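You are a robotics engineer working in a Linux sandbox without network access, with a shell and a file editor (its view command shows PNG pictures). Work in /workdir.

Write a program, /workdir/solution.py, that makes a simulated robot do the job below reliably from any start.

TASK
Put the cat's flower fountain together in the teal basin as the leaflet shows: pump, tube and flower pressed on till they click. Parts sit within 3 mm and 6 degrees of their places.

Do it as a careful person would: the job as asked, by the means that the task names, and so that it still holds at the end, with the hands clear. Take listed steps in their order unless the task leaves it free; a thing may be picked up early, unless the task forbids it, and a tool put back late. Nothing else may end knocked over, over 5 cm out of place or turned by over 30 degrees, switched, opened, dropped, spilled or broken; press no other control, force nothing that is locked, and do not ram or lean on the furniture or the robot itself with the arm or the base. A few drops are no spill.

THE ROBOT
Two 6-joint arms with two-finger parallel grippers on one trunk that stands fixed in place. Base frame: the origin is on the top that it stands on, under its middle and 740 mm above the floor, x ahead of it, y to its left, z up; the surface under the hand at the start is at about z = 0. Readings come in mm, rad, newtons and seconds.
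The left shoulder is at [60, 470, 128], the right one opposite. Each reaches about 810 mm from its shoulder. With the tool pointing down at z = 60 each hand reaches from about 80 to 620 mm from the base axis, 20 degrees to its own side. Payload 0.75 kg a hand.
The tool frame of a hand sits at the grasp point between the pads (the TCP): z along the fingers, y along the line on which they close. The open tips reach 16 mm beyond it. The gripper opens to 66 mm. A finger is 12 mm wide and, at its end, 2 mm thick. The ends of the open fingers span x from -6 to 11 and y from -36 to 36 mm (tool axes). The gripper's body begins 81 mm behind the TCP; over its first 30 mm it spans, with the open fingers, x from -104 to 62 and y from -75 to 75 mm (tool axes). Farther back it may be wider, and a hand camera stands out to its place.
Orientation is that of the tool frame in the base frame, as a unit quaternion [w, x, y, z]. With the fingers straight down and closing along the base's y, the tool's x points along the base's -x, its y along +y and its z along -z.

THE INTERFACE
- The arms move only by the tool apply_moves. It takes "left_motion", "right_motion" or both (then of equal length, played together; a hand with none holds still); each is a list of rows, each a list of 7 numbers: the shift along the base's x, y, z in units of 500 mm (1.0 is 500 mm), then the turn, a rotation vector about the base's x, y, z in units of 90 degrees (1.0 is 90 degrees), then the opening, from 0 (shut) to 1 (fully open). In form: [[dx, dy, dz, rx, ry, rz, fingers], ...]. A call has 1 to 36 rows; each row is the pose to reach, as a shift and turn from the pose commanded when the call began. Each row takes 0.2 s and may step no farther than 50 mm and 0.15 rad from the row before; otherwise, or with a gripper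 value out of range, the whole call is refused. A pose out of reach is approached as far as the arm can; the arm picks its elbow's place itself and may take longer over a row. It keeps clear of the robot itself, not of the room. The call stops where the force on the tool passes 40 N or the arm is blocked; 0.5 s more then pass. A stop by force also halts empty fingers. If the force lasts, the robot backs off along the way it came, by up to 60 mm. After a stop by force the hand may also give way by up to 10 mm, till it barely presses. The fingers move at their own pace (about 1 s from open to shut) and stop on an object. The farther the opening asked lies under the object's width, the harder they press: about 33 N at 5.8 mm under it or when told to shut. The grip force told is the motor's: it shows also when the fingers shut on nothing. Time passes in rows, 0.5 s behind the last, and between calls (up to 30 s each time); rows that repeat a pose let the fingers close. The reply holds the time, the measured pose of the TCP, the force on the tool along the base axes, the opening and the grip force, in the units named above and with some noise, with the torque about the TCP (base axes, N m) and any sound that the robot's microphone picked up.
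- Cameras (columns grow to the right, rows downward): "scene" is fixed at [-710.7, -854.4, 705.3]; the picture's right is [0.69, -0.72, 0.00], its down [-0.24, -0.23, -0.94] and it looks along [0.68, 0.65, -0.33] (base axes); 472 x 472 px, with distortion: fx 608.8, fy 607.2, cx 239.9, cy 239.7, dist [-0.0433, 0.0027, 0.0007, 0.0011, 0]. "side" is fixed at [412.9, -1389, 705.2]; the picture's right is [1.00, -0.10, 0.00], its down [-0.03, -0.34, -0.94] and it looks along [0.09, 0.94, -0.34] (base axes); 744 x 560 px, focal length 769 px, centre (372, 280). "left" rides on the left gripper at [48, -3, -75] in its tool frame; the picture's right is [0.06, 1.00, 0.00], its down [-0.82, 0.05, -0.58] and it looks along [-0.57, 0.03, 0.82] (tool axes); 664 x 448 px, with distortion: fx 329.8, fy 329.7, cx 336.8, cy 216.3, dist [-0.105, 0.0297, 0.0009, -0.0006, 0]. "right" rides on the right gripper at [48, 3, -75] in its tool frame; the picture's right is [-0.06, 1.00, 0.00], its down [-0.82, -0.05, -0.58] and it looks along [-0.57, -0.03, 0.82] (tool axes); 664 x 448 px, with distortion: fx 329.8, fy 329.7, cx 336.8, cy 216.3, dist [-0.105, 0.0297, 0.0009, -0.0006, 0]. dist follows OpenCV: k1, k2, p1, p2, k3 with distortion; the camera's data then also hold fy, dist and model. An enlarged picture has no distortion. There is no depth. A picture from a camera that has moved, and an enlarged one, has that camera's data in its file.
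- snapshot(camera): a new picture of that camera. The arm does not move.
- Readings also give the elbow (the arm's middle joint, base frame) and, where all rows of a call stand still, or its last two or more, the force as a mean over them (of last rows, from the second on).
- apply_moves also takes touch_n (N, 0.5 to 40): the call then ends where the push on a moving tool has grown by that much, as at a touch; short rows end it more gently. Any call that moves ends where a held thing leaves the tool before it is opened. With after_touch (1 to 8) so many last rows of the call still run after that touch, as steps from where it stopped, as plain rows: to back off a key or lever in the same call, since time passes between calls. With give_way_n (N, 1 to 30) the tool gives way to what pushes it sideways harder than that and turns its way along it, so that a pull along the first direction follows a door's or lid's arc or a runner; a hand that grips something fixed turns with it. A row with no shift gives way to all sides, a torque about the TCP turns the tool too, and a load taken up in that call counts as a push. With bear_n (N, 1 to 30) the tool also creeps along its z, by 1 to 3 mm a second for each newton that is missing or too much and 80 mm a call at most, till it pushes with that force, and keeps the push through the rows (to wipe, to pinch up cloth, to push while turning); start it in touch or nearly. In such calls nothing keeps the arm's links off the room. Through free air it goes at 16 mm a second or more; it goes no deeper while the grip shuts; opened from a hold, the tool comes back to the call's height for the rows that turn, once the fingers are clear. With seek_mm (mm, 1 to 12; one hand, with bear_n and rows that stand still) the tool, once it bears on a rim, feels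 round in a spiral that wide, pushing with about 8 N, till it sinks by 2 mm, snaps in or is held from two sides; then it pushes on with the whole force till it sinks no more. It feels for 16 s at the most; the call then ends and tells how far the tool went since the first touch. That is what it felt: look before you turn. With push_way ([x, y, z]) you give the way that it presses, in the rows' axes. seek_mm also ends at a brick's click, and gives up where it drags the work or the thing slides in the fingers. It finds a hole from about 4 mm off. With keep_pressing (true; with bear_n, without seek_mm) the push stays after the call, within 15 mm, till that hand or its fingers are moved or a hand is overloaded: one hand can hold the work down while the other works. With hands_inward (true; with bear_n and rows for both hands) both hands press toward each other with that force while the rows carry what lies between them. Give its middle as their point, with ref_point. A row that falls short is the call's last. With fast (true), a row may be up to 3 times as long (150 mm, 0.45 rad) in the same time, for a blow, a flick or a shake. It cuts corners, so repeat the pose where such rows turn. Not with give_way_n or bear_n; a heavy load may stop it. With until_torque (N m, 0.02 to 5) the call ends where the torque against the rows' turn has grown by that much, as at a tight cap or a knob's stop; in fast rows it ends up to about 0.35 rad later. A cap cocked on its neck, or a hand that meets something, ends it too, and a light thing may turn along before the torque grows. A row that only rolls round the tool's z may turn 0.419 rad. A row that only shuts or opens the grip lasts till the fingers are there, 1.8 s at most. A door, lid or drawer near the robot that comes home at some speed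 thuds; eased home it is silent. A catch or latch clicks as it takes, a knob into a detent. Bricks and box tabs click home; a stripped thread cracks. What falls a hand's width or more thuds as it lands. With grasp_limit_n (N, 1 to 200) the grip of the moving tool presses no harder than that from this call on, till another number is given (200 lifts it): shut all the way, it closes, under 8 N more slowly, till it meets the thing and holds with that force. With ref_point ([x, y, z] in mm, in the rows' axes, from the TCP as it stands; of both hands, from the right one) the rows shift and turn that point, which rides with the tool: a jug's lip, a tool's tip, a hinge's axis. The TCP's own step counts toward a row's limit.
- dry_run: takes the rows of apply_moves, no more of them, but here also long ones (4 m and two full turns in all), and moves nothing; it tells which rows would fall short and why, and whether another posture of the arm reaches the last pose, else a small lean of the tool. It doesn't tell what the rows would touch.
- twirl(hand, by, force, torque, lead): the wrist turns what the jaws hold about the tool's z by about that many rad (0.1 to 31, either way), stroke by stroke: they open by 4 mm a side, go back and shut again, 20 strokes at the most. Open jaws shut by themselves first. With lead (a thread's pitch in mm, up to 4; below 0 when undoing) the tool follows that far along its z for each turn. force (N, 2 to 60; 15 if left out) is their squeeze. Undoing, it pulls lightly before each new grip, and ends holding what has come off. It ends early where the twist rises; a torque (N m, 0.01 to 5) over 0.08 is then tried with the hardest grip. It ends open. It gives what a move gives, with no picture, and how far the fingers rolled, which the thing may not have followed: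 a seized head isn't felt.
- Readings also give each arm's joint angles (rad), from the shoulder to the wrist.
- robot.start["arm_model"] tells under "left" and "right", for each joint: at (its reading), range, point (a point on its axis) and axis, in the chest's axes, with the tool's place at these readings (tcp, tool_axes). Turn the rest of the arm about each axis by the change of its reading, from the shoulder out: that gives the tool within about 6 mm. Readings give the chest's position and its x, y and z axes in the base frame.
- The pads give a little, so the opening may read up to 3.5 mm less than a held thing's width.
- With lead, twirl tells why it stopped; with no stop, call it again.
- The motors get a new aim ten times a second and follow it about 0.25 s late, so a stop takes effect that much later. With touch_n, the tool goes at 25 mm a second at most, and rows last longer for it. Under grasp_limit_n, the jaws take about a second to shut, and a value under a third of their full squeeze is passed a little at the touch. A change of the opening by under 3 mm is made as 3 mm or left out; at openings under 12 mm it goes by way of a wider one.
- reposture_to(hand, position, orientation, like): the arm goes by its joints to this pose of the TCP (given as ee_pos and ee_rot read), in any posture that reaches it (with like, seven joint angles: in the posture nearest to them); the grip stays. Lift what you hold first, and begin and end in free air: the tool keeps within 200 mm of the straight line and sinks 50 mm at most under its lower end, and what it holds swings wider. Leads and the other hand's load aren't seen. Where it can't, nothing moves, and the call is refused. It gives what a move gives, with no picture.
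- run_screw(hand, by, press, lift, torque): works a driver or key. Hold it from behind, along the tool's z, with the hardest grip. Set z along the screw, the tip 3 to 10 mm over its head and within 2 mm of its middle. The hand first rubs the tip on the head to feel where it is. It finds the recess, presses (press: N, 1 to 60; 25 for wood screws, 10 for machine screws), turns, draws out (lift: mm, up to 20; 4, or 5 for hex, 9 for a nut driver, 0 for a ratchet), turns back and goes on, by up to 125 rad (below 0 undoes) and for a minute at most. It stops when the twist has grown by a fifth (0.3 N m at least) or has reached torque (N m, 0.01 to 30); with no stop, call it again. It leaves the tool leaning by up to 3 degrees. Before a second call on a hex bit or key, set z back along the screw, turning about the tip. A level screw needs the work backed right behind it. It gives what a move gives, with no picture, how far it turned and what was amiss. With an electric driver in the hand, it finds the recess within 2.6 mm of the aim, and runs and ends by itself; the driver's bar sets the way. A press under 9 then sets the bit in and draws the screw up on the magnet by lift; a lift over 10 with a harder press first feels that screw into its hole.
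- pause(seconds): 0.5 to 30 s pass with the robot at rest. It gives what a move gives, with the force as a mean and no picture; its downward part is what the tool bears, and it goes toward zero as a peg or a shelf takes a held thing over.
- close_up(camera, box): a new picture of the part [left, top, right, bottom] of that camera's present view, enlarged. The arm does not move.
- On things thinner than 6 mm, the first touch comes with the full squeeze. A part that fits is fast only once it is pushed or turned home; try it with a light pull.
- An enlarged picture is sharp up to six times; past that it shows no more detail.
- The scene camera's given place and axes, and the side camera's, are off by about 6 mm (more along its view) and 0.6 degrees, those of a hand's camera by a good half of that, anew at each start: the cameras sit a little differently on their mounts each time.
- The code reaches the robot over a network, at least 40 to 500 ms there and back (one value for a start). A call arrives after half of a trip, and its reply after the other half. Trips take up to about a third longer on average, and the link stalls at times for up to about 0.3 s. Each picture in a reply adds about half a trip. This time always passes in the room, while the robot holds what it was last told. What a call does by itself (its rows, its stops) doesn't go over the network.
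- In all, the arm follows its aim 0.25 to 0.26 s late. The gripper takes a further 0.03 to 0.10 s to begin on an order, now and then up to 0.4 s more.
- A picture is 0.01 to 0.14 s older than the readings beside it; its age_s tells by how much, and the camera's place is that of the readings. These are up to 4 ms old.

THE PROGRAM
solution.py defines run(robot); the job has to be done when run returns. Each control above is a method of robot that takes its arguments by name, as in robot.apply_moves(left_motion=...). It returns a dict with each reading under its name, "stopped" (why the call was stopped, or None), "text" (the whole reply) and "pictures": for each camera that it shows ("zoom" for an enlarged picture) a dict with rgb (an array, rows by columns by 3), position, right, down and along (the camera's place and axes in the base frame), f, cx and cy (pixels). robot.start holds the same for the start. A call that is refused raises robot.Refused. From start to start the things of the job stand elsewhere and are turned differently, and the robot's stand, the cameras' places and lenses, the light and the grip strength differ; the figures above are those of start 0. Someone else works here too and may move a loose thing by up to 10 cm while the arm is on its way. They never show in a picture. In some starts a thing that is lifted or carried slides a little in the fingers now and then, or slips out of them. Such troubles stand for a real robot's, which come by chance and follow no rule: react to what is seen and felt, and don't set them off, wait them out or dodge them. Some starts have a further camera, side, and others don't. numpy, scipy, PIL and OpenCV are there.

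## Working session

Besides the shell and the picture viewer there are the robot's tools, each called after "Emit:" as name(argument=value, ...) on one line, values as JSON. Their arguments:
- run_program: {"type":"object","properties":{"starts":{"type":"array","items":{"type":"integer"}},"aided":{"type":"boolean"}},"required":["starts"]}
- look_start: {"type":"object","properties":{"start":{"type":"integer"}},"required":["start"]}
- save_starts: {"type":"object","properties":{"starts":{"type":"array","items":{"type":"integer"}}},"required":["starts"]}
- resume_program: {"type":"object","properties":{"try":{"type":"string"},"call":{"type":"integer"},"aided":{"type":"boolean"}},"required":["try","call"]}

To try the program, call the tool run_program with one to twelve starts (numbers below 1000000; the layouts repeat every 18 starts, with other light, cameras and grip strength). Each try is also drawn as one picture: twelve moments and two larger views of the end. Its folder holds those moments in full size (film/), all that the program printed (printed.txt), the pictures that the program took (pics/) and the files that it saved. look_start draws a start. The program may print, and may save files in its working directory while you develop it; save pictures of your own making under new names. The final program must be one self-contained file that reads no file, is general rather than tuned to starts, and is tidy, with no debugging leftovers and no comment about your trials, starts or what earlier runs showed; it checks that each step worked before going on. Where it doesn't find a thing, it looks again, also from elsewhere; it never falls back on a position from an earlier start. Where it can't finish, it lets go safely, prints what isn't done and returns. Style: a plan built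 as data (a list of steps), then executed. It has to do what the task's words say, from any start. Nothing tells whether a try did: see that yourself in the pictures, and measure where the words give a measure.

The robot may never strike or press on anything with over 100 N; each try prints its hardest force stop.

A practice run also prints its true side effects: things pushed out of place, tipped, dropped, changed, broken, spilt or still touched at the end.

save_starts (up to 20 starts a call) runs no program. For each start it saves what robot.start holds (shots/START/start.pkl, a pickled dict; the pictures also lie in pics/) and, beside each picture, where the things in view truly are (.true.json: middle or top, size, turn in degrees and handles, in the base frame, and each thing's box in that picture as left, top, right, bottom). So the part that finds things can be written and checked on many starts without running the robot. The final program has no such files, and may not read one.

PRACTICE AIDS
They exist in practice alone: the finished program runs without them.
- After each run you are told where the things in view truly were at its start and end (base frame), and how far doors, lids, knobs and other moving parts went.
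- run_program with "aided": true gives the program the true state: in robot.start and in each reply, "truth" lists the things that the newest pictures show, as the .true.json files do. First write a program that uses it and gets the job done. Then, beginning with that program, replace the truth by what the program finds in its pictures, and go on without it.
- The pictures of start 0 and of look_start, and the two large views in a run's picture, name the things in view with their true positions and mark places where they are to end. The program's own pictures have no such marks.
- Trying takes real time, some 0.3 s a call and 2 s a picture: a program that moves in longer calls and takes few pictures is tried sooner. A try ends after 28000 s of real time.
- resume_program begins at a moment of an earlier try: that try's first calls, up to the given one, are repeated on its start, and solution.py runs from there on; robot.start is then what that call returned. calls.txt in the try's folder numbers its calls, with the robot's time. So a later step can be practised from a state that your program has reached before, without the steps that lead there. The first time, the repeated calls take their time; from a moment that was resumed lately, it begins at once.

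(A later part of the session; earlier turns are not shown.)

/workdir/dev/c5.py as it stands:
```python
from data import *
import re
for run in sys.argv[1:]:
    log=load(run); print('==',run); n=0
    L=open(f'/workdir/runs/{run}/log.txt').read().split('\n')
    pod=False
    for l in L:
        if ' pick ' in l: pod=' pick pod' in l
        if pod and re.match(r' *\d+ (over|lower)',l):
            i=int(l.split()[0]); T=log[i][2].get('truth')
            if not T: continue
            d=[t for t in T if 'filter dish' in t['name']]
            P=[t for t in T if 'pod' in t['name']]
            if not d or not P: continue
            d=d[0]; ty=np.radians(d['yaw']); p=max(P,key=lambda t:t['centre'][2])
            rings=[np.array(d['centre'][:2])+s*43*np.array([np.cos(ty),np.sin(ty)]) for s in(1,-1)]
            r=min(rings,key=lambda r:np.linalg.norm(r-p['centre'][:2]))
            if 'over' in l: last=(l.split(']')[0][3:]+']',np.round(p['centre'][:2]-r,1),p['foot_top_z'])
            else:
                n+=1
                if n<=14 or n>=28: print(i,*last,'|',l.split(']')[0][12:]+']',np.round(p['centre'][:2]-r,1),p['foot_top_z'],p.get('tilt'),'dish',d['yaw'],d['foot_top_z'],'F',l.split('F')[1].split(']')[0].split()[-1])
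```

Emit:
run_program(starts=[100,0,104,105], aided=true)

```text
start 100: the program ran to its end; ended at 422 s after 285 calls; force stops 0; side effects: none; picture: runs/017_start100/film.png
truly, at the start (base frame, mm): fountain basin middle [251.0, 9.0, 39.0], turned -84.0 degrees; foam collar middle [244.0, 154.0, 19.0], turned -84.0 degrees; filter dish middle [325.0, 289.0, 18.0], turned -84.0 degrees; charcoal pod middle [190.0, -120.0, 15.0], turned -84.0 degrees; charcoal pod middle [269.0, -132.0, 15.0], turned -84.0 degrees; drinking disc middle [377.0, -252.0, 21.0], turned -84.0 degrees; fountain pump middle [166.0, 123.0, 30.0], turned -84.0 degrees; riser tube middle [170.0, 197.0, 42.0], turned -84.0 degrees; flower spout middle [209.0, -208.0, 24.0], turned -84.0 degrees; flower fountain board middle [293.0, 13.0, 12.0], turned -84.0 degrees; flower fountain leaflet middle [630.0, 361.0, 133.0], turned -85.0 degrees; green t-shirt middle [361.0, -502.0, 32.0], its own corners (two of the hem, then the upper outer ends) [[365.0, -581.0, 1.0], [357.0, -509.0, 1.0], [459.0, -453.0, 1.0], [284.0, -557.0, 1.0]], the middle of its top edge [383.0, -418.0, 5.0], 20% lying open
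truly, at the end (base frame, mm): fountain basin middle [251.0, 9.0, 39.0], turned -84.0 degrees; foam collar middle [252.0, 9.0, 34.0], turned -84.0 degrees; filter dish middle [251.0, 10.0, 64.0], turned -87.0 degrees; charcoal pod middle [253.0, -34.0, 64.0], turned -86.0 degrees; charcoal pod middle [249.0, 53.0, 64.0], turned -82.0 degrees; drinking disc middle [251.0, 10.0, 86.0], turned -83.0 degrees; fountain pump middle [251.0, 9.0, 38.0], turned -99.0 degrees; riser tube middle [251.0, 9.0, 80.0], turned -81.0 degrees; flower spout middle [251.0, 9.0, 119.0], turned -83.0 degrees; green t-shirt middle [361.0, -502.0, 32.0], its own corners (two of the hem, then the upper outer ends) [[365.0, -581.0, 1.0], [357.0, -509.0, 1.0], [459.0, -453.0, 1.0], [284.0, -557.0, 1.0]], the middle of its top edge [383.0, -418.0, 5.0], 20% lying open; flower fountain leaflet middle [630.0, 361.0, 133.0], turned -85.0 degrees; flower fountain board middle [293.0, 13.0, 12.0], turned -84.0 degrees

start 0: the program ran to its end; ended at 478 s after 320 calls; force stops 0; side effects: none; picture: runs/017_start0/film.png
truly, at the start (base frame, mm): fountain basin middle [254.0, -19.0, 39.0], turned -94.0 degrees; foam collar middle [272.0, 125.0, 19.0], turned -94.0 degrees; filter dish middle [374.0, 245.0, 18.0], turned -94.0 degrees; charcoal pod middle [171.0, -135.0, 15.0], turned -94.0 degrees; charcoal pod middle [248.0, -161.0, 15.0], turned -94.0 degrees; drinking disc middle [334.0, -298.0, 21.0], turned -94.0 degrees; fountain pump middle [189.0, 108.0, 30.0], turned -94.0 degrees; riser tube middle [206.0, 180.0, 42.0], turned -94.0 degrees; flower spout middle [176.0, -226.0, 24.0], turned -94.0 degrees; flower fountain board middle [296.0, -22.0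, 12.0], turned -94.0 degrees; green t-shirt middle [361.0, -502.0, 32.0], its own corners (two of the hem, then the upper outer ends) [[365.0, -581.0, 1.0], [357.0, -509.0, 1.0], [459.0, -453.0, 1.0], [284.0, -557.0, 1.0]], the middle of its top edge [383.0, -418.0, 5.0], 20% lying open; flower fountain leaflet middle [658.0, 369.0, 133.0], turned -90.0 degrees
truly, at the end (base frame, mm): fountain basin middle [254.0, -19.0, 39.0], turned -94.0 degrees; filter dish middle [254.0, -20.0, 64.0], turned -94.0 degrees; charcoal pod middle [258.0, 24.0, 64.0], turned -94.0 degrees; charcoal pod middle [251.0, -64.0, 64.0], turned -138.0 degrees; drinking disc middle [253.0, -20.0, 86.0], turned -96.0 degrees; fountain pump middle [254.0, -19.0, 38.0], turned -95.0 degrees; riser tube middle [254.0, -19.0, 80.0], turned -93.0 degrees; flower spout middle [254.0, -19.0, 119.0], turned -96.0 degrees; green t-shirt middle [361.0, -502.0, 32.0], its own corners (two of the hem, then the upper outer ends) [[365.0, -581.0, 1.0], [357.0, -509.0, 1.0], [459.0, -453.0, 1.0], [284.0, -557.0, 1.0]], the middle of its top edge [383.0, -418.0, 5.0], 20% lying open; flower fountain leaflet middle [658.0, 369.0, 133.0], turned -90.0 degrees; flower fountain board middle [296.0, -22.0, 12.0], turned -94.0 degrees
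pod: the pod is no longer where it was
pod: the pod is no longer where it was

start 104: the program ran to its end; ended at 496 s after 299 calls; force stops 0; side effects: none; picture: runs/017_start104/film.png
truly, at the start (base frame, mm): fountain basin middle [248.0, 10.0, 39.0], turned -90.0 degrees; foam collar middle [255.0, 155.0, 19.0], turned -90.0 degrees; filter dish middle [348.0, 282.0, 18.0], turned -90.0 degrees; charcoal pod middle [175.0, -112.0, 15.0], turned -90.0 degrees; charcoal pod middle [253.0, -132.0, 15.0], turned -90.0 degrees; drinking disc middle [349.0, -262.0, 21.0], turned -90.0 degrees; fountain pump middle [174.0, 132.0, 30.0], turned -90.0 degrees; riser tube middle [185.0, 205.0, 42.0], turned -90.0 degrees; flower spout middle [186.0, -202.0, 24.0], turned -90.0 degrees; flower fountain board middle [290.0, 10.0, 12.0], turned -90.0 degrees; filter housing middle [418.0, 342.0, -110.0], turned -90.0 degrees; resin cartridge middle [422.0, -205.0, -142.0], turned -90.0 degrees; green t-shirt middle [361.0, -502.0, 32.0], its own corners (two of the hem, then the upper outer ends) [[365.0, -581.0, 1.0], [357.0, -509.0, 1.0], [459.0, -453.0, 1.0], [284.0, -557.0, 1.0]], the middle of its top edge [383.0, -418.0, 5.0], 20% lying open; flower fountain leaflet middle [644.0, 367.0, 133.0], turned -88.0 degrees; filter base middle [366.0, 70.0, -141.0], turned -90.0 degrees; water purifier board middle [310.0, 70.0, -168.0], turned -90.0 degrees
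truly, at the end (base frame, mm): fountain basin middle [248.0, 10.0, 39.0], turned -90.0 degrees; foam collar middle [248.0, 10.0, 34.0], turned -90.0 degrees; filter dish middle [248.0, 9.0, 64.0], turned -95.0 degrees; charcoal pod middle [251.0, 53.0, 64.0], turned -90.0 degrees; charcoal pod middle [244.0, -34.0, 64.0], turned -94.0 degrees; drinking disc middle [248.0, 10.0, 86.0], turned -90.0 degrees; riser tube middle [248.0, 10.0, 80.0], turned -87.0 degrees; flower spout middle [248.0, 10.0, 119.0], turned -92.0 degrees; green t-shirt middle [361.0, -502.0, 32.0], its own corners (two of the hem, then the upper outer ends) [[365.0, -581.0, 1.0], [357.0, -509.0, 1.0], [459.0, -453.0, 1.0], [284.0, -557.0, 1.0]], the middle of its top edge [383.0, -418.0, 5.0], 20% lying open; filter housing middle [418.0, 342.0, -110.0], turned -90.0 degrees; flower fountain leaflet middle [644.0, 367.0, 133.0], turned -88.0 degrees; resin cartridge middle [422.0, -205.0, -142.0], turned -90.0 degrees; flower fountain board middle [290.0, 10.0, 12.0], turned -90.0 degrees
truly, parts that move: brown carton back bottom flap turns from 90 (shut) to 0 (open) degrees: 0 at the start, 0 to 0 on the way, 0 at the end; brown carton left bottom flap turns from 90 (shut) to 0 (open) degrees: 0 at the start, 0 to 0 on the way, 0 at the end

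start 105: the program ran to its end; ended at 572 s after 315 calls; force stops 0; side effects: none; picture: runs/017_start105/film.png
truly, at the start (base frame, mm): fountain basin middle [260.0, 14.0, 39.0], turned -91.0 degrees; foam collar middle [270.0, 158.0, 19.0], turned -91.0 degrees; filter dish middle [365.0, 284.0, 18.0], turned -91.0 degrees; charcoal pod middle [184.0, -107.0, 15.0], turned -91.0 degrees; charcoal pod middle [262.0, -128.0, 15.0], turned -91.0 degrees; drinking disc middle [356.0, -260.0, 21.0], turned -91.0 degrees; fountain pump middle [189.0, 137.0, 30.0], turned -91.0 degrees; riser tube middle [201.0, 210.0, 42.0], turned -91.0 degrees; flower spout middle [194.0, -197.0, 24.0], turned -91.0 degrees; flower fountain board middle [302.0, 13.0, 12.0], turned -91.0 degrees; resin cartridge middle [422.0, -205.0, -142.0], turned -90.0 degrees; green t-shirt middle [361.0, -502.0, 32.0], its own corners (two of the hem, then the upper outer ends) [[365.0, -581.0, 1.0], [357.0, -509.0, 1.0], [459.0, -453.0, 1.0], [284.0, -557.0, 1.0]], the middle of its top edge [383.0, -418.0, 5.0], 20% lying open; filter housing middle [418.0, 342.0, -110.0], turned -90.0 degrees; filter base middle [366.0, 70.0, -141.0], turned -90.0 degrees; flower fountain leaflet middle [662.0, 356.0, 133.0], turned -92.0 degrees
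truly, at the end (base frame, mm): fountain basin middle [260.0, 14.0, 39.0], turned -91.0 degrees; foam collar middle [260.0, 14.0, 34.0], turned -49.0 degrees; filter dish middle [260.0, 13.0, 64.0], turned -87.0 degrees; charcoal pod middle [262.0, -30.0, 64.0], turned -92.0 degrees; charcoal pod middle [258.0, 57.0, 64.0], turned -97.0 degrees; drinking disc middle [260.0, 13.0, 86.0], turned -92.0 degrees; riser tube middle [260.0, 14.0, 80.0], turned -87.0 degrees; flower spout middle [260.0, 14.0, 119.0], turned -92.0 degrees; green t-shirt middle [361.0, -502.0, 32.0], its own corners (two of the hem, then the upper outer ends) [[365.0, -581.0, 1.0], [357.0, -509.0, 1.0], [459.0, -453.0, 1.0], [284.0, -557.0, 1.0]], the middle of its top edge [383.0, -418.0, 5.0], 20% lying open; filter housing middle [418.0, 342.0, -110.0], turned -90.0 degrees; flower fountain leaflet middle [662.0, 356.0, 133.0], turned -92.0 degrees; resin cartridge middle [422.0, -205.0, -142.0], turned -90.0 degrees; flower fountain board middle [302.0, 13.0, 12.0], turned -91.0 degrees
truly, parts that move: brown carton back bottom flap turns from 90 (shut) to 0 (open) degrees: 0 at the start, 0 to 0 on the way, 0 at the end; brown carton left bottom flap turns from 90 (shut) to 0 (open) degrees: 0 at the start, 0 to 0 on the way, 0 at the end
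collar: the collar is no longer where it was
collar: the collar is no longer where it was
```

```bash
cd /workdir/dev; python3 c5.py 017_start100 017_start0 017_start104 017_start105 | cut -c1-150; cd ../runs; for s in 0 105; do echo == $s; grep -B4 -A1 TROUBLE 017_start$s/log.txt | cut -c1-150; done; grep -h 'STUCK\|on top' 017*/log.txt | cut -c1-100
```

```text
== 017_start100
176  over [-0.4  0.5  5.9] [-0.7 -1.2] [68.0, 82.0] |  [-0.5  0.9  0.6] [-0.7 -1.2] [59.0, 73.0] 0 dish -85.0 [54.0, 74.0] F 5.8
206  over [ 0.2 -0.0  4.2] [1.3 1.1] [65.0, 79.0] |  [1.4 0.2 1.6] [0.3 1.1] [58.0, 73.0] 0 dish -87.0 [54.0, 74.0] F 7.6
== 017_start0
191  over [-0.0 -0.3  4.3] [0.  0.1] [65.0, 80.0] |  [ 0.9 -0.0 -0.0] [0.  1.1] [57.0, 71.0] 0 dish -94.0 [54.0, 74.0] F 5.4
243  over [-0.4 -0.0  5.3] [ 1.  -1.1] [67.0, 81.0] |  [-0.7  0.4 -0.2] [-1.  -1.1] [58.0, 72.0] 0 dish -94.0 [54.0, 74.0] F 2.9
== 017_start104
192  over [-0.2  0.5  5.8] [-0.2 -0. ] [67.0, 81.0] |  [-0.1  0.6 -0.2] [-0.2 -1. ] [57.0, 72.0] 1 dish -91.0 [54.0, 74.0] F 6.2
220  over [0.1 0.2 4.5] [0.3 0.2] [65.0, 80.0] |  [0.5 0.4 0.4] [0.3 1.2] [57.0, 72.0] 1 dish -95.0 [54.0, 74.0] F 7.2
== 017_start105
209  over [-0.4 -0.3  5.1] [-0.3 -0.1] [67.0, 81.0] |  [-0.2 -0.5  0.0] [-0.3 -0.1] [57.0, 72.0] 0 dish -87.0 [54.0, 74.0] F 4.5
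233  over [-0.1  0.4  4.5] [0.3 0.1] [65.0, 80.0] |  [0.0 0.8 0.1] [-0.3 -1.1] [57.0, 71.0] 0 dish -87.0 [54.0, 74.0] F 6.6
== 0
153 CONFIRM dish (array([-0.0, -0.0,  0.0]), 'tilt 0.0') [([-1.0, 1.0, 25.0], [54.0, 74.0], 0)]
156 pick pod yaw 69 of 69 open 66 room 21
159   [67] see pod score 0.83 seen 472 moved [-1.3  1.8  1.6] turned [-0.3  0.1 -0.0] 
162   [68] see pod score 0.08 seen 488 moved [0.6 4.7 2.9] turned [-0.0  0.0  0.0] 
162 TROUBLE pod the pod is no longer where it was [([-83.0, -116.0, -24.0], [8.0, 22.0], 0), ([-28.0, -235.0, -24.0], [8.0, 22.0], 0)]
164 pick pod yaw 69 of 69 open 66 room 19
167   [69] see pod score 0.12 seen 503 moved [-0.7 26.2  4.9] turned [ 0.0 -0.0 -0.0] 
167 TROUBLE pod the pod is no longer where it was [([-83.0, -116.0, -24.0], [8.0, 22.0], 0), ([-28.0, -235.0, -24.0], [8.0, 22.0], 0)]
169 pick pod yaw 69 of 69 open 66 room 38
== 105
 69   [33] see collar score 0.77 seen 650 moved [-2.7 -2.9 -0.6] turned [-0.0 -0.2 -0.0] 
 69 pick collar yaw -81 of -66 open 66 room 23
 71   [34] see collar score 0.79 seen 644 moved [-0.8 -0.1  0.0] turned [-0.3 -0.2  0.0] 
 74   [35] see collar score 0.16 seen 673 moved [-0.4 -3.0  0.5] turned [ 0.1  0.1 -0.0] 
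 74 TROUBLE collar the collar is no longer where it was [([-11.0, 223.0, -20.0], [8.0, 30.0], 0)]
 76 pick collar yaw -81 of -66 open 66 room 23
 79   [36] see collar score 0.28 seen 694 moved [ -3.2 -29.2   1.3] turned [ 0.2 -0.1  0.0] 
 79 TROUBLE collar the collar is no longer where it was [([-11.0, 223.0, -20.0], [8.0, 30.0], 0)]
 84   [37] stack score 0.68 seen 2604 moved [-1.1 -0.6  0.3] turned [-0.4  0.1 -0.0] 
```

```bash
cd /workdir && ls dev runs | head -100 && wc -l dev/p*.py
```

```text
dev:
an1.py
an2.py
an3.py
an4.py
an5.py
an6.py
b2.py
b3.py
b4.py
b5.py
b6.py
base0.py
build.sh
bundle.py
c1.py
c2.py
c3.py
c4.py
c5.py
c6.py
data.py
debug.py
dims.py
exp1.py
exp2.py
exp3.py
exp4.py
exp5.py
exp6.py
fing.py
fing2.py
fing3.py
kin.py
logger.py
mont.py
old_p5_015.txt
p0_head.py
p1_shapes.py
p2_view.py
p3_arm.py
p4_search.py
p5_job.py
replay.py
sh2.py
sh3.py
sh4.py
sh5.py
shapes0.py
t1.py
t2.py
t3.py
t4.py
t5.py
t6.py
vt.py

runs:
002_start0
003_start0
004_start8
005_start0
006_start1
006_start12
006_start16
006_start2
006_start3
006_start4
006_start5
006_start6
006_start7
006_start9
007_start4
008_start4
009_start3
010_start3
011_start3
012_start3
013_start3
014_start3
015_start0
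015_start1
015_start2
015_start4
016_start100
016_start101
016_start102
016_start103
017_start0
017_start100
017_start104
017_start105
   64 dev/p0_head.py
  169 dev/p1_shapes.py
  196 dev/p2_view.py
  198 dev/p3_arm.py
   99 dev/p4_search.py
  527 dev/p5_job.py
 1253 total
```

```bash
cd /workdir/dev && cat p5_job.py
```

```text
# ---------------------------------------------------------------- the plan

# kind: the part; onto: what it is seated on; seat: where its foot ends on that; entry: how far above
# its seat it begins to engage; hold: at what height and width the pads take it; squeeze: how far under
# that width they are sent; push: for a part that has to click, at what height and opening the
# fingertips can press on it; watched: it hides its seat from its own hand, so the other hand looks.
Step = namedtuple("Step", "kind onto seat entry hold squeeze push watched")
PLAN = [
    Step("pump", "basin", (0, 0, 8), 7, (18, 38), 38, (30, 22), False),
    Step("collar", "basin", (0, 0, 15), 23, (13, 56), 3, None, False),
    Step("tube", "basin", (0, 0, 38), 14, (56, 17), 17, (67, 0), False),
    Step("dish", "basin", (0, 0, 46), 60, (13.5, 28), 28, None, True),
    Step("pod", "dish", (RING, 0, 3.3), 4, (11.5, 40), 5, None, False),
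    Step("pod", "dish", (-RING, 0, 3.3), 4, (11.5, 40), 5, None, False),
    Step("disc", "basin", (0, 0, 65), 41, (17, 30), 30, None, True),
    Step("flower", "basin", (0, 0, 95), 11, (25, 22), 22, (32, 0), False),
]
ATTEMPTS = 8   # at each step

# Places to look from: degrees inward about the shoulder, and mm from it.
LOOKOUTS = [(52, 430), (52, 330), (52, 240), (20, 400), (75, 330), (20, 250), (75, 190), (35, 160)]
# Where a part that catches on its seat's edge is tried next: mm away from the shoulder and across.
NUDGES = [(-0.3, 0), (-1.5, 0), (-0.5, 1.5), (-0.5, -1.5), (1.2, 0), (-2.2, 1.5), (-2.2, -1.5), (1, 2), (1, -2)]
FLOORS = {"basin": 8, "dish": 3.3, "disc": 6}   # where things lie in the wide parts
PAD = np.array([2.1, 0, 11])   # the middle between the pads, in tool axes
CRUISE = 170.0                 # the height at which an empty hand clears everything

Sighting = namedtuple("Sighting", "trust kind pose")
Load = namedtuple("Load", "arm held taken")   # the part's pose in the tool, and the tool's as it took it


class Trouble(Exception):
    """Something did not go as it should."""


def check(stopped):
    if stopped:
        raise Trouble(stopped)


def upright(pose):
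    return Pose(pose.p, swing(pose.axis, Z) @ pose.R)


def tilt(pose):
    return np.degrees(angle(pose.axis, Z))


def apart(a, b):
    """The distance between points as seen from above."""
    return np.linalg.norm((a - b)[..., :2], axis=-1)


def overlap(a, b):
    return apart(a.pose.p, b.pose.p) < 0.8 * (SHAPES[a.kind].radius + SHAPES[b.kind].radius)


def half_turn(a):
    """The angle of a line, which is the same after half a turn."""
    return (a + np.pi / 2) % np.pi - np.pi / 2


def hand_points(width):
    """Points on the outside of the fingers, the camera and the gripper's body, in tool axes."""
    points = [(x, side * (width / 2 + y), 16 - s) for s in range(0, 80, 6) for side in (-1, 1)
              for x in (-3 - 0.36 * s, 2, 8 + 0.2 * s) for y in (0.1 * s, 2 + 0.45 * s)]
    points += [(x, y, z) for x, z in ((30, -88), (48, -75), (68, -61)) for y in (-25, -12, 0, 12, 25)]
    points += [(x, y, -81) for x in range(-104, 63, 15) for y in range(-75, 76, 15)]
    return np.array(points, float)


class Job:
    def __init__(self, robot):
        readings = dict(robot.start)
        self.arms = [Arm(robot, side, readings) for side in ("left", "right")]
        self.built = [("basin", ORIGIN)]   # the parts in place, in the basin's axes
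        self.basin = {}                    # where each arm sees the basin
        self.loose = [step.kind for step in PLAN]
        self.sightings = []                # of the loose parts, the newest first
        self.load = None

    def other(self, arm):
        return self.arms[arm is self.arms[0]]

    def nearest(self, point):
        return min(self.arms, key=lambda arm: apart(point, arm.shoulder))

    def standing(self, arm):
        """What is built so far, as (shape, pose) for that arm."""
        return [(SHAPES[kind], self.basin[arm] * pose) for kind, pose in self.built]

    def widest(self):
        """The topmost of the wide parts in place, and its pose in the basin's axes."""
        return [(kind, pose) for kind, pose in self.built if kind in FLOORS][-1]

    def seat(self, step):
        """The step's seat in the basin's axes."""
        return dict(self.built)[step.onto] * Pose(np.array(step.seat, float), np.eye(3))

    # ------------------------------------------------------------ getting about

    @staticmethod
    def travel(arm, goal, height=CRUISE):
        """Go to the goal, and sideways no lower than the height."""
        if apart(goal.p, arm.tool.p) > 10:
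            if arm.tool.p[2] < height - 5:
                check(arm.shift(Z * (height + 15 - arm.tool.p[2]), stride=15))
            check(arm.move(goal.shifted(Z * max(height - goal.p[2], 0))))
        check(arm.move(goal))

    @staticmethod
    def post(arm, inward, reach, height):
        yaw = -np.sign(arm.shoulder[1]) * np.radians(inward)
        return Pose(arm.shoulder * (1, 1, 0) + turn(Z * yaw) @ (reach, 0, height), facing(yaw))

    def park(self, arm):
        goal = self.post(arm, 20, 280, 230)
        if np.linalg.norm(arm.tool.p - goal.p) > 40:
            self.travel(arm, goal)

    def face_basin(self, arm, back, height, lean):
        """Bring an empty hand to look at the basin, from that far back and that high."""
        arm.opening = WIDEST
        plane = arm.plane(self.basin[arm].p)
        self.travel(arm, Pose(self.basin[arm].p + plane @ (-back, 0, height), facing(heading(plane[:, 0]), lean)))

    def watch(self, arm):
        """Post the arm beside the basin, to watch the other hand's work."""
        for _ in range(3):
            before = self.basin[arm].p
            self.face_basin(arm, 210, 160, 26)
            if self.find_stack(arm, arm.look(), 10) and apart(self.basin[arm].p, before) < 25:
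                return
        raise Trouble("the basin is no longer where it was")

    # ------------------------------------------------------------ finding

    def fit_stack(self, arm, view, guess, slack):
        """Find what is built so far near the guess, and level the arm by it."""
        stack = Stack(self.built)
        spin = 0.1 if "dish" not in dict(self.built) else 3 if slack > 3 else 0.3
        loose = np.array([slack, slack, min(slack, 6), 1.5, 1.5, spin])
        fit = locate(view, stack, guess, loose)
        fit = refine(view, stack, fit.pose, loose * (2, 2, 2, 2, 2, 1), spread=0.8)
        dbg("stack", view, [(stack, fit.pose)], fit, guess)  #D
        if fit.score < 0.42 or fit.seen < 200:
            return False
        before, self.basin[arm] = self.basin.get(arm), arm.level(view, fit.pose)
        if before is None or apart(before.p, fit.pose.p) > 30:
            self.basin[self.other(arm)] = self.basin[arm]
        return True

    def find_stack(self, arm, view, slack):
        """Find what is built so far where it was last seen, or else anywhere in the picture."""
        if self.basin and self.fit_stack(arm, view, self.basin[arm], slack):
            return True
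        kind, seat = self.widest()
        sure, fit = max(spot(view, kind, 5 + seat.p[2], lambda feet: True, tilt=4),
                        key=lambda one: one[0], default=(0, None))
        if sure < 0.38:
            return False
        fit = refine(view, SHAPES[kind], fit.pose, np.array([20, 20, 20, 6, 6, 1]))
        guesses = [fit.pose * Pose(np.zeros(3), turn(Z * a)) * seat.inv() for a in (0, np.pi)]
        before = self.basin.get(arm, ORIGIN)
        return self.fit_stack(arm, view, min(guesses, key=lambda pose: angle(pose.R[:, 0], before.R[:, 0])), 4)

    def scan(self, arm, view, kinds, floor, allowed):
        """Note the loose parts that the picture shows on that floor, each checked on an enlargement."""
        found = [Sighting(sure, kind, fit.pose) for kind in sorted(set(kinds))
                 for sure, fit in spot(view, kind, floor, allowed) if sure > 0.45]
        while found:
            first = max(found, key=lambda one: one.trust)
            rivals = {one.kind: one for one in sorted(found, key=lambda one: one.trust) if overlap(one, first)}
            found = [one for one in found if not overlap(one, first)]
            if any(old.kind == first.kind and old.trust > 0.8 and apart(old.pose.p, first.pose.p) < 10
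                   for old in self.sightings):
                continue
            close = arm.zoom(view, (SHAPES[first.kind], first.pose))
            checked = []
            for _, kind, pose in rivals.values():
                fit = locate(close, SHAPES[kind], pose, np.array([2, 2, 3, 1, 1, 2]))
                dbg("spot " + kind, close, [(SHAPES[kind], fit.pose)], fit, pose, "trust %.2f at %s" % (trust(view, kind, fit), fit.pose.p.round()))  #D
                checked.append(Sighting(trust(view, kind, fit), kind, upright(fit.pose)))
            self.note(max(checked, key=lambda one: one.trust))

    def note(self, new):
        """Keep a sighting, unless a surer one of another part stands in its place."""
        if new.trust > max([0.6] + [old.trust for old in self.sightings if old.kind != new.kind and overlap(old, new)]):
            self.forget(new)
            alike = [new] + [old for old in self.sightings if old.kind == new.kind]
            self.sightings = alike[:self.loose.count(new.kind)] + [old for old in self.sightings if old.kind != new.kind]

    def forget(self, sighting):
        self.sightings = [old for old in self.sightings if not overlap(old, sighting)]

    def scan_board(self, arm, view, allowed):
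        basin = self.basin[arm].p
        self.scan(arm, view, self.loose, basin[2], lambda feet: allowed(feet) & (apart(feet, basin) > 85))

    def survey(self, arm, lookout):
        """Look for the basin and the loose parts from one lookout."""
        self.park(self.other(arm))
        arm.opening = WIDEST
        self.travel(arm, self.post(arm, *lookout, 280))
        view = arm.look()
        if self.find_stack(arm, view, 10) or self.basin:
            self.scan_board(arm, view, lambda feet: apart(feet, arm.shoulder) < 540)

    def find(self, kind, first):
        """A sighting of a part of that kind; the arms look round for one if there is none."""
        arms = [first, self.other(first)]
        tour = [(arm, lookout) for group in (LOOKOUTS[:3], LOOKOUTS[3:]) for arm in arms for lookout in group]
        while not any(one.kind == kind for one in self.sightings):
            if not tour:
                raise Trouble(f"the {kind} was not found")
            self.survey(*tour.pop(0))
        return next(one for one in self.sightings if one.kind == kind)

    # ------------------------------------------------------------ taking a part

    def placing_axes(self, arm, step):
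        """The yaw and the lean of the hand as it seats the part."""
        seat = self.basin[arm] * self.seat(step)
        yaw, leans = heading(seat.p - arm.shoulder), (12, 16, 20, 24)
        if any(step.seat[:2]):   # beside the tube, which the fingers have to straddle
            off = half_turn(yaw - heading(seat.p - self.basin[arm].p))
            yaw, leans = yaw + np.clip(off, -0.38, 0.38) - off, (12, 16)
        highest = seat.p + Z * (step.entry + step.hold[0] + 45)
        return yaw, next((lean for lean in leans if arm.stretch(Pose(highest, facing(yaw, lean))) < 550), leans[-1])

    def grasp(self, arm, step, part, yaw):
        """The tool's pose that has the part between the pads."""
        axes = facing(yaw, self.placing_axes(arm, step)[1])
        return Pose(part.p + Z * step.hold[0] - axes @ PAD, axes)

    def room(self, arm, step, part, yaw, opening):
        """How far the hand stays from other things as it goes down round the part."""
        points = self.grasp(arm, step, part, yaw).at(hand_points(opening))
        things = self.standing(arm) + [(SHAPES[one.kind], one.pose) for one in self.sightings
                                       if not overlap(one, Sighting(1, step.kind, part))]
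        return min(shape.gap(pose.local(points)) for shape, pose in things if shape is not SHAPES["ring"])

    def sight(self, arm, step, view, guess, slack):
        """The pose of a part that stands about where it is guessed, or None."""
        shape = SHAPES[step.kind]
        big = shape.radius > 50
        view.blockers = self.standing(arm)
        loose = np.array([slack, slack, min(slack, 6), *[1.5 if big else 0.7] * 2, 3])
        fit = locate(view, shape, guess, loose)
        if step.kind == "tube" and fit.score > 0.4:   # its rim's edges lie too close for the whole picture
            view = arm.zoom(view, (shape, fit.pose))
            fit = locate(view, shape, fit.pose, np.r_[2.5, 2.5, 4, loose[3:]])
        dbg("see " + step.kind, view, [(shape, fit.pose)], fit, guess)  #D
        if fit.score < 0.55 or fit.seen < 80:
            return None
        return arm.level(view, fit.pose) if big and apart(fit.pose.p, self.basin[arm].p) > 85 else upright(fit.pose)

    def approach(self, arm, step, part):
        """Come over the part, turned so that the fingers have room. Returns its pose and that yaw."""
        natural = self.placing_axes(arm, step)[0]
        ways = [(natural + np.radians(a * side), min(step.hold[1] + spare, WIDEST))
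                for spare in (26, 14, 9) for a in range(0, 91, 15) for side in (1, -1)]
        way, moved = None, True
        for _ in range(5):
            rooms = {one: min(self.room(arm, step, part, *one), 8) for one in ways}
            if not moved and rooms[way] > max(rooms.values()) - 2:
                return part, way[0]
            way = max(ways, key=rooms.get)
            say("pick", step.kind, "yaw %.0f of %.0f open %d room %.0f" % (np.degrees(way[0]), np.degrees(natural), way[1], self.room(arm, step, part, *way)))  #D
            arm.opening = way[1]
            self.travel(arm, self.grasp(arm, step, part, way[0]).shifted(turn(Z * way[0]) @ (-20, 0, 75)))
            view = arm.look()
            seen = self.sight(arm, step, view, part, 12)
            if seen:
                self.note(Sighting(1, step.kind, seen))
            self.scan_board(arm, view, lambda feet: apart(feet, part.p) < 170)
            if seen is None:
                raise Trouble(f"the {step.kind} is no longer where it was")
            part, moved = seen, apart(seen.p, part.p) > 20
        raise Trouble(f"the hand finds no room round the {step.kind}")

    def pick(self, step, sighting):
        """Close the fingers of the nearer hand on the part."""
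        arm = self.nearest(sighting.pose.p)
        self.forget(sighting)
        self.park(self.other(arm))
        first, yaw = self.approach(arm, step, sighting.pose)

        def look_again(slack):
            seen = self.sight(arm, step, arm.look(), part, slack)
            if seen is None or apart(seen.p, first.p) > 7:
                raise Trouble(f"the {step.kind} is no longer where it was")
            return seen, arm.tool.p - self.grasp(arm, step, seen, yaw).p

        part = first
        for attempt in range(6):
            arm.settle(self.grasp(arm, step, part, yaw).shifted(Z * 25), within=1.5, tries=2)
            part, miss = look_again(4)
            say("above", miss @ turn(Z * yaw))  #D
            if np.linalg.norm(miss[:2]) > 2.2:
                continue
            check(arm.shift(-Z * miss[2], stride=6, touch_n=10))
            part, miss = look_again(2)
            say("down", miss @ turn(Z * yaw))  #D
            if (np.abs(miss @ turn(Z * yaw)) < np.array([2.5, 3.0, 2.0]) + 0.2 * attempt).all():
                break
        else:
            raise Trouble(f"the hand could not be lined up with the {step.kind}")
        held = arm.tool.inv() * (part if SHAPES[step.kind].repeat else Pose(part.p, turn(Z * yaw)))
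        self.forget(Sighting(1, step.kind, part))
        arm.grip(step.hold[1] - step.squeeze)
        say("gripped", arm.width, arm.reading("finger_force"))  #D
        self.load = Load(arm, held.shifted(-Y * held.at(Z * step.hold[0])[1]), arm.tool)
        if not self.gripping(step):
            raise Trouble(f"the {step.kind} was not gripped")

    def gripping(self, step):
        """Whether the fingers stand as they do with the part between them."""
        return -(6 if step.kind == "collar" else 3.5) < self.load.arm.width - step.hold[1] < 2

    # ------------------------------------------------------------ seating a part

    def measure(self, eye, shape, guess, slack, zoom=False):
        """Fit a part near the guess and the basin beside it, in one picture. Returns the part's pose."""
        view = eye.look()
        if zoom:
            view = eye.zoom(view, (shape, guess), (SHAPES["basin"], self.basin[eye]))
        view.blockers = self.standing(eye)
        near = refine(view, shape, guess, np.array([0.6, 0.6, 0.6, 0.7, 0.7, 1]), spread=0.7)
        wide = locate(view, shape, guess, np.array([*np.clip([slack, slack, slack], 2.5, (12, 12, 6)), 3, 3, 3]))
        fit = wide if wide.score > near.score + 0.04 or wide.seen > 500 else near
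        dbg("part", view, [(shape, fit.pose)], fit, guess, "near %.2f wide %.2f" % (near.score, wide.score))  #D
        if fit.score < 0.45:
            raise Trouble("the part is not seen where it should be")
        view.blockers = [(shape, fit.pose)]
        part = view.tool.inv() * fit.pose
        if not self.fit_stack(eye, view, self.basin[eye], slack):
            raise Trouble("the basin is no longer where it was")
        return view.tool * part

    def gauge(self, step, slack):
        """Look at the held part and its seat. Returns the tool's pose that has the part seated."""
        arm, held, _ = self.load
        shape = SHAPES[step.kind]
        if not self.gripping(step):
            raise Trouble(f"the {step.kind} slipped out")
        if step.kind == "collar":
            shape = Squashed(shape, min(arm.width / step.hold[1], 1))
        if step.watched:
            eye = self.other(arm)
            guess = self.basin[eye] * self.basin[arm].inv() * arm.tool * held
            part = self.measure(eye, shape, guess, slack, zoom=True)
            held = Pose(held.at(Z * step.hold[0]), arm.tool.R.T @ part.R) * Pose(-Z * step.hold[0], np.eye(3))
            self.basin[arm] = self.basin[eye].shifted((arm.tool * held).p - part.p)
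        else:
            part = self.measure(arm, shape, arm.tool * held, slack)
            held = arm.tool.inv() * part
        self.load = self.load._replace(held=held)
        axes = upright(arm.tool * held).R @ held.R.T
        return Pose((self.basin[arm] * self.seat(step)).p - axes @ held.p, axes)

    def carry(self, step):
        """Lift the part and take it over its seat."""
        arm, held, _ = self.load
        axes = facing(*self.placing_axes(arm, step))
        axes = swing(axes @ held.axis, Z) @ axes
        if step.kind == "dish":   # its rings go where the hands can get at them
            off = half_turn(heading(axes @ held.R[:, 0]) - np.pi / 2)
            axes = turn(Z * (np.clip(off, -0.25, 0.25) - off)) @ axes
        top = max([SHAPES[one.kind].height for one in self.sightings] + [Stack(self.built).height])
        over = (self.basin[arm] * self.seat(step)).p + Z * (top + 20 - self.seat(step).p[2])
        self.travel(arm, Pose(over - axes @ held.p, axes), (over - axes @ held.p)[2])

    def insert(self, step):
        """Line the held part up over its seat and lower it in."""
        def lower(height):
            check(arm.shift(Z * (goal.p[2] + height - arm.aim.p[2]), stride=4))
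            report(arm, goal, "lower %d" % height)  #D
            return arm.tool.p[2] - goal.p[2]

        arm = self.load.arm
        arm.settle(self.gauge(step, 10).shifted(Z * (step.entry + 15)), tries=1)
        goal = self.gauge(step, 3)
        for nudge in NUDGES:
            nudge = arm.plane(goal.p) @ (*nudge, 0)
            for attempt in range(8):
                arm.settle(goal.shifted(nudge + Z * (step.entry + 5)), within=0.6, tries=3)
                goal = self.gauge(step, 2)
                say("over", (arm.tool.p - goal.p - Z * step.entry) @ arm.plane(goal.p), "tilt %.1f" % tilt(arm.tool * self.load.held), rel_truth(step.kind))  #D
                if apart(arm.tool.p, goal.p + nudge) < 0.7 + 0.15 * attempt and tilt(arm.tool * self.load.held) < 1.7:
                    break
            else:
                raise Trouble(f"the {step.kind} could not be lined up with its place")
            arm.clicked = False
            height = lower(max(step.entry - 9, -2))
            if height < step.entry - 1.5:
                if step.entry > 9:
                    height = lower(0 if step.push else -2)
                if height < (6 if step.push else 3):
                    return
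            say("STUCK", height)  #D
            check(arm.shift(Z * (step.entry + 30 - height), stride=6))
            goal = self.gauge(step, 4)
        raise Trouble(f"the {step.kind} would not go in")

    def release(self, step):
        arm, self.load = self.load.arm, None
        arm.grip(min(step.hold[1] + 14, WIDEST))
        check(arm.shift(Z * 60, stride=10))

    def push_home(self, arm, step):
        """Press on the part's top with the fingertips."""
        height, opening = step.push
        axes = facing(*self.placing_axes(arm, step))
        arm.grip(opening)
        for _ in range(4):
            seat = self.basin[arm] * self.seat(step)
            goal = Pose(self.measure(arm, SHAPES[step.kind], seat, 3).at(Z * height) - axes @ (TIP + X), axes)
            if np.linalg.norm(arm.tool.p - goal.p - 6 * Z) < 2 and apart(arm.tool.p, goal.p) < 1:
                break
            arm.settle(goal.shifted(6 * Z), within=0.6)
        check(arm.shift(Z * (goal.p[2] - 2 - arm.aim.p[2]), stride=3))
        report(arm, goal, "on top")  #D
        arm.press(32)
        check(arm.shift(Z * 60, stride=10))

    def inspect(self, eye, step, guess):
        """Look at the part in its place. Returns its pose in the basin's axes, or None if it is not there."""
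        shape = SHAPES[step.kind]
        view = eye.look()
        if step.watched:
            view = eye.zoom(view, (SHAPES["basin"], self.basin[eye]), (shape, self.basin[eye] * guess))
        built, self.built = self.built, self.built + [(step.kind, guess)]
        found = self.fit_stack(eye, view, self.basin[eye], 4)
        self.built = built
        if not found:
            return None
        guess = self.basin[eye] * guess
        close = view if step.watched else eye.zoom(view, (shape, guess))
        close.blockers = self.standing(eye)
        near = refine(close, shape, guess, np.array([1, 1, 0.6, 0.7, 0.7, 2]), spread=1)
        wide = locate(close, shape, guess, np.array([3, 3, 3, 3, 3, 3]))
        fit = wide if wide.score > near.score + 0.04 else near
        dbg("inspect", close, [(shape, fit.pose)], fit, guess, "near %.2f wide %.2f" % (near.score, wide.score))  #D
        return self.basin[eye].inv() * fit.pose if fit.score > 0.5 else None

    def finish(self, arm, step, part):
        """Press the part home if it has still to click, and count it as built if it sits in its place."""
        seat = self.seat(step)
        say("CONFIRM", step.kind, part and (part.p - seat.p, "tilt %.1f" % tilt(part)), rel_truth(step.kind))  #D
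        if part is None:
            raise Trouble(f"the {step.kind} is not in its place")
        if step.push and not arm.clicked and apart(part.p, seat.p) < 2.5 and tilt(part) < 8:
            self.push_home(arm, step)
            if not arm.clicked:
                raise Trouble(f"the {step.kind} did not click")
        elif np.linalg.norm(part.p - seat.p) > 3 or tilt(part) > 4.5:
            self.note(Sighting(1, step.kind, self.basin[arm] * part))
            raise Trouble(f"the {step.kind} does not sit in its place")
        self.built.append((step.kind, Pose(seat.p, upright(part).R)))
        if step.kind == "dish":
            self.built += [("ring", self.seat(later)) for later in PLAN if later.onto == "dish"]
        self.loose.remove(step.kind)

    def do(self, step, arm):
        """Take the part, unless it is held already, and seat it."""
        if not self.load:
            self.pick(step, self.find(step.kind, arm))
        arm = self.load.arm
        eye = self.other(arm) if step.watched else arm
        if step.watched:
            self.watch(eye)
        self.carry(step)
        self.insert(step)
        if step.push and not arm.clicked:
            arm.press(28)
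        guess = Pose(self.seat(step).p, upright(self.basin[arm].inv() * arm.tool * self.load.held).R)
        self.release(step)
        self.finish(arm, step, self.inspect(eye, step, guess))

    def recover(self, step):
        """Put back what is held and lift the hands."""
        if self.load:
            arm, _, taken = self.load
            if self.gripping(step):
                self.travel(arm, taken.shifted(Z * 15), CRUISE + 20)
                arm.settle(taken.shifted(Z * 8), within=2, tries=2)
                arm.shift(-Z * 10, stride=3, touch_n=6)
            self.release(step)
        for arm in self.arms:
            if arm.tool.p[2] < CRUISE - 20:
                arm.grip(max(arm.opening, min(arm.width + 12, WIDEST)))
                arm.shift(Z * (CRUISE + 15 - arm.tool.p[2]), stride=15)


def run(robot):
    robot = watch(robot)  #D
    try:  #D
        assemble(robot)  #D
    finally:  #D
        robot.save()  #D
def assemble(robot):  #D
    job = Job(robot)
    for arm in job.arms:
        score = arm.calibrate(robot.start["pictures"][arm.side])
        say("mount", score, arm.mount.p - arm.listed_mount.p)  #D
    for arm in job.arms:
        for lookout in LOOKOUTS[:3]:
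            job.survey(arm, lookout)
    for i, step in enumerate(PLAN):
        arm = next((job.nearest(one.pose.p) for one in job.sightings if one.kind == step.kind), job.arms[0])
        for _ in range(ATTEMPTS):
            try:
                job.do(step, arm)
                break
            except Trouble as trouble:
                print(f"{step.kind}: {trouble}")
                say("TROUBLE", step.kind, trouble, rel_truth(step.kind))  #D
                job.recover(step)
                if "not found" in str(trouble): return  #D
        else:
            print("Not done:", ", ".join(later.kind for later in PLAN[i:]))
            break
    for arm in job.arms:
        job.park(arm)
```

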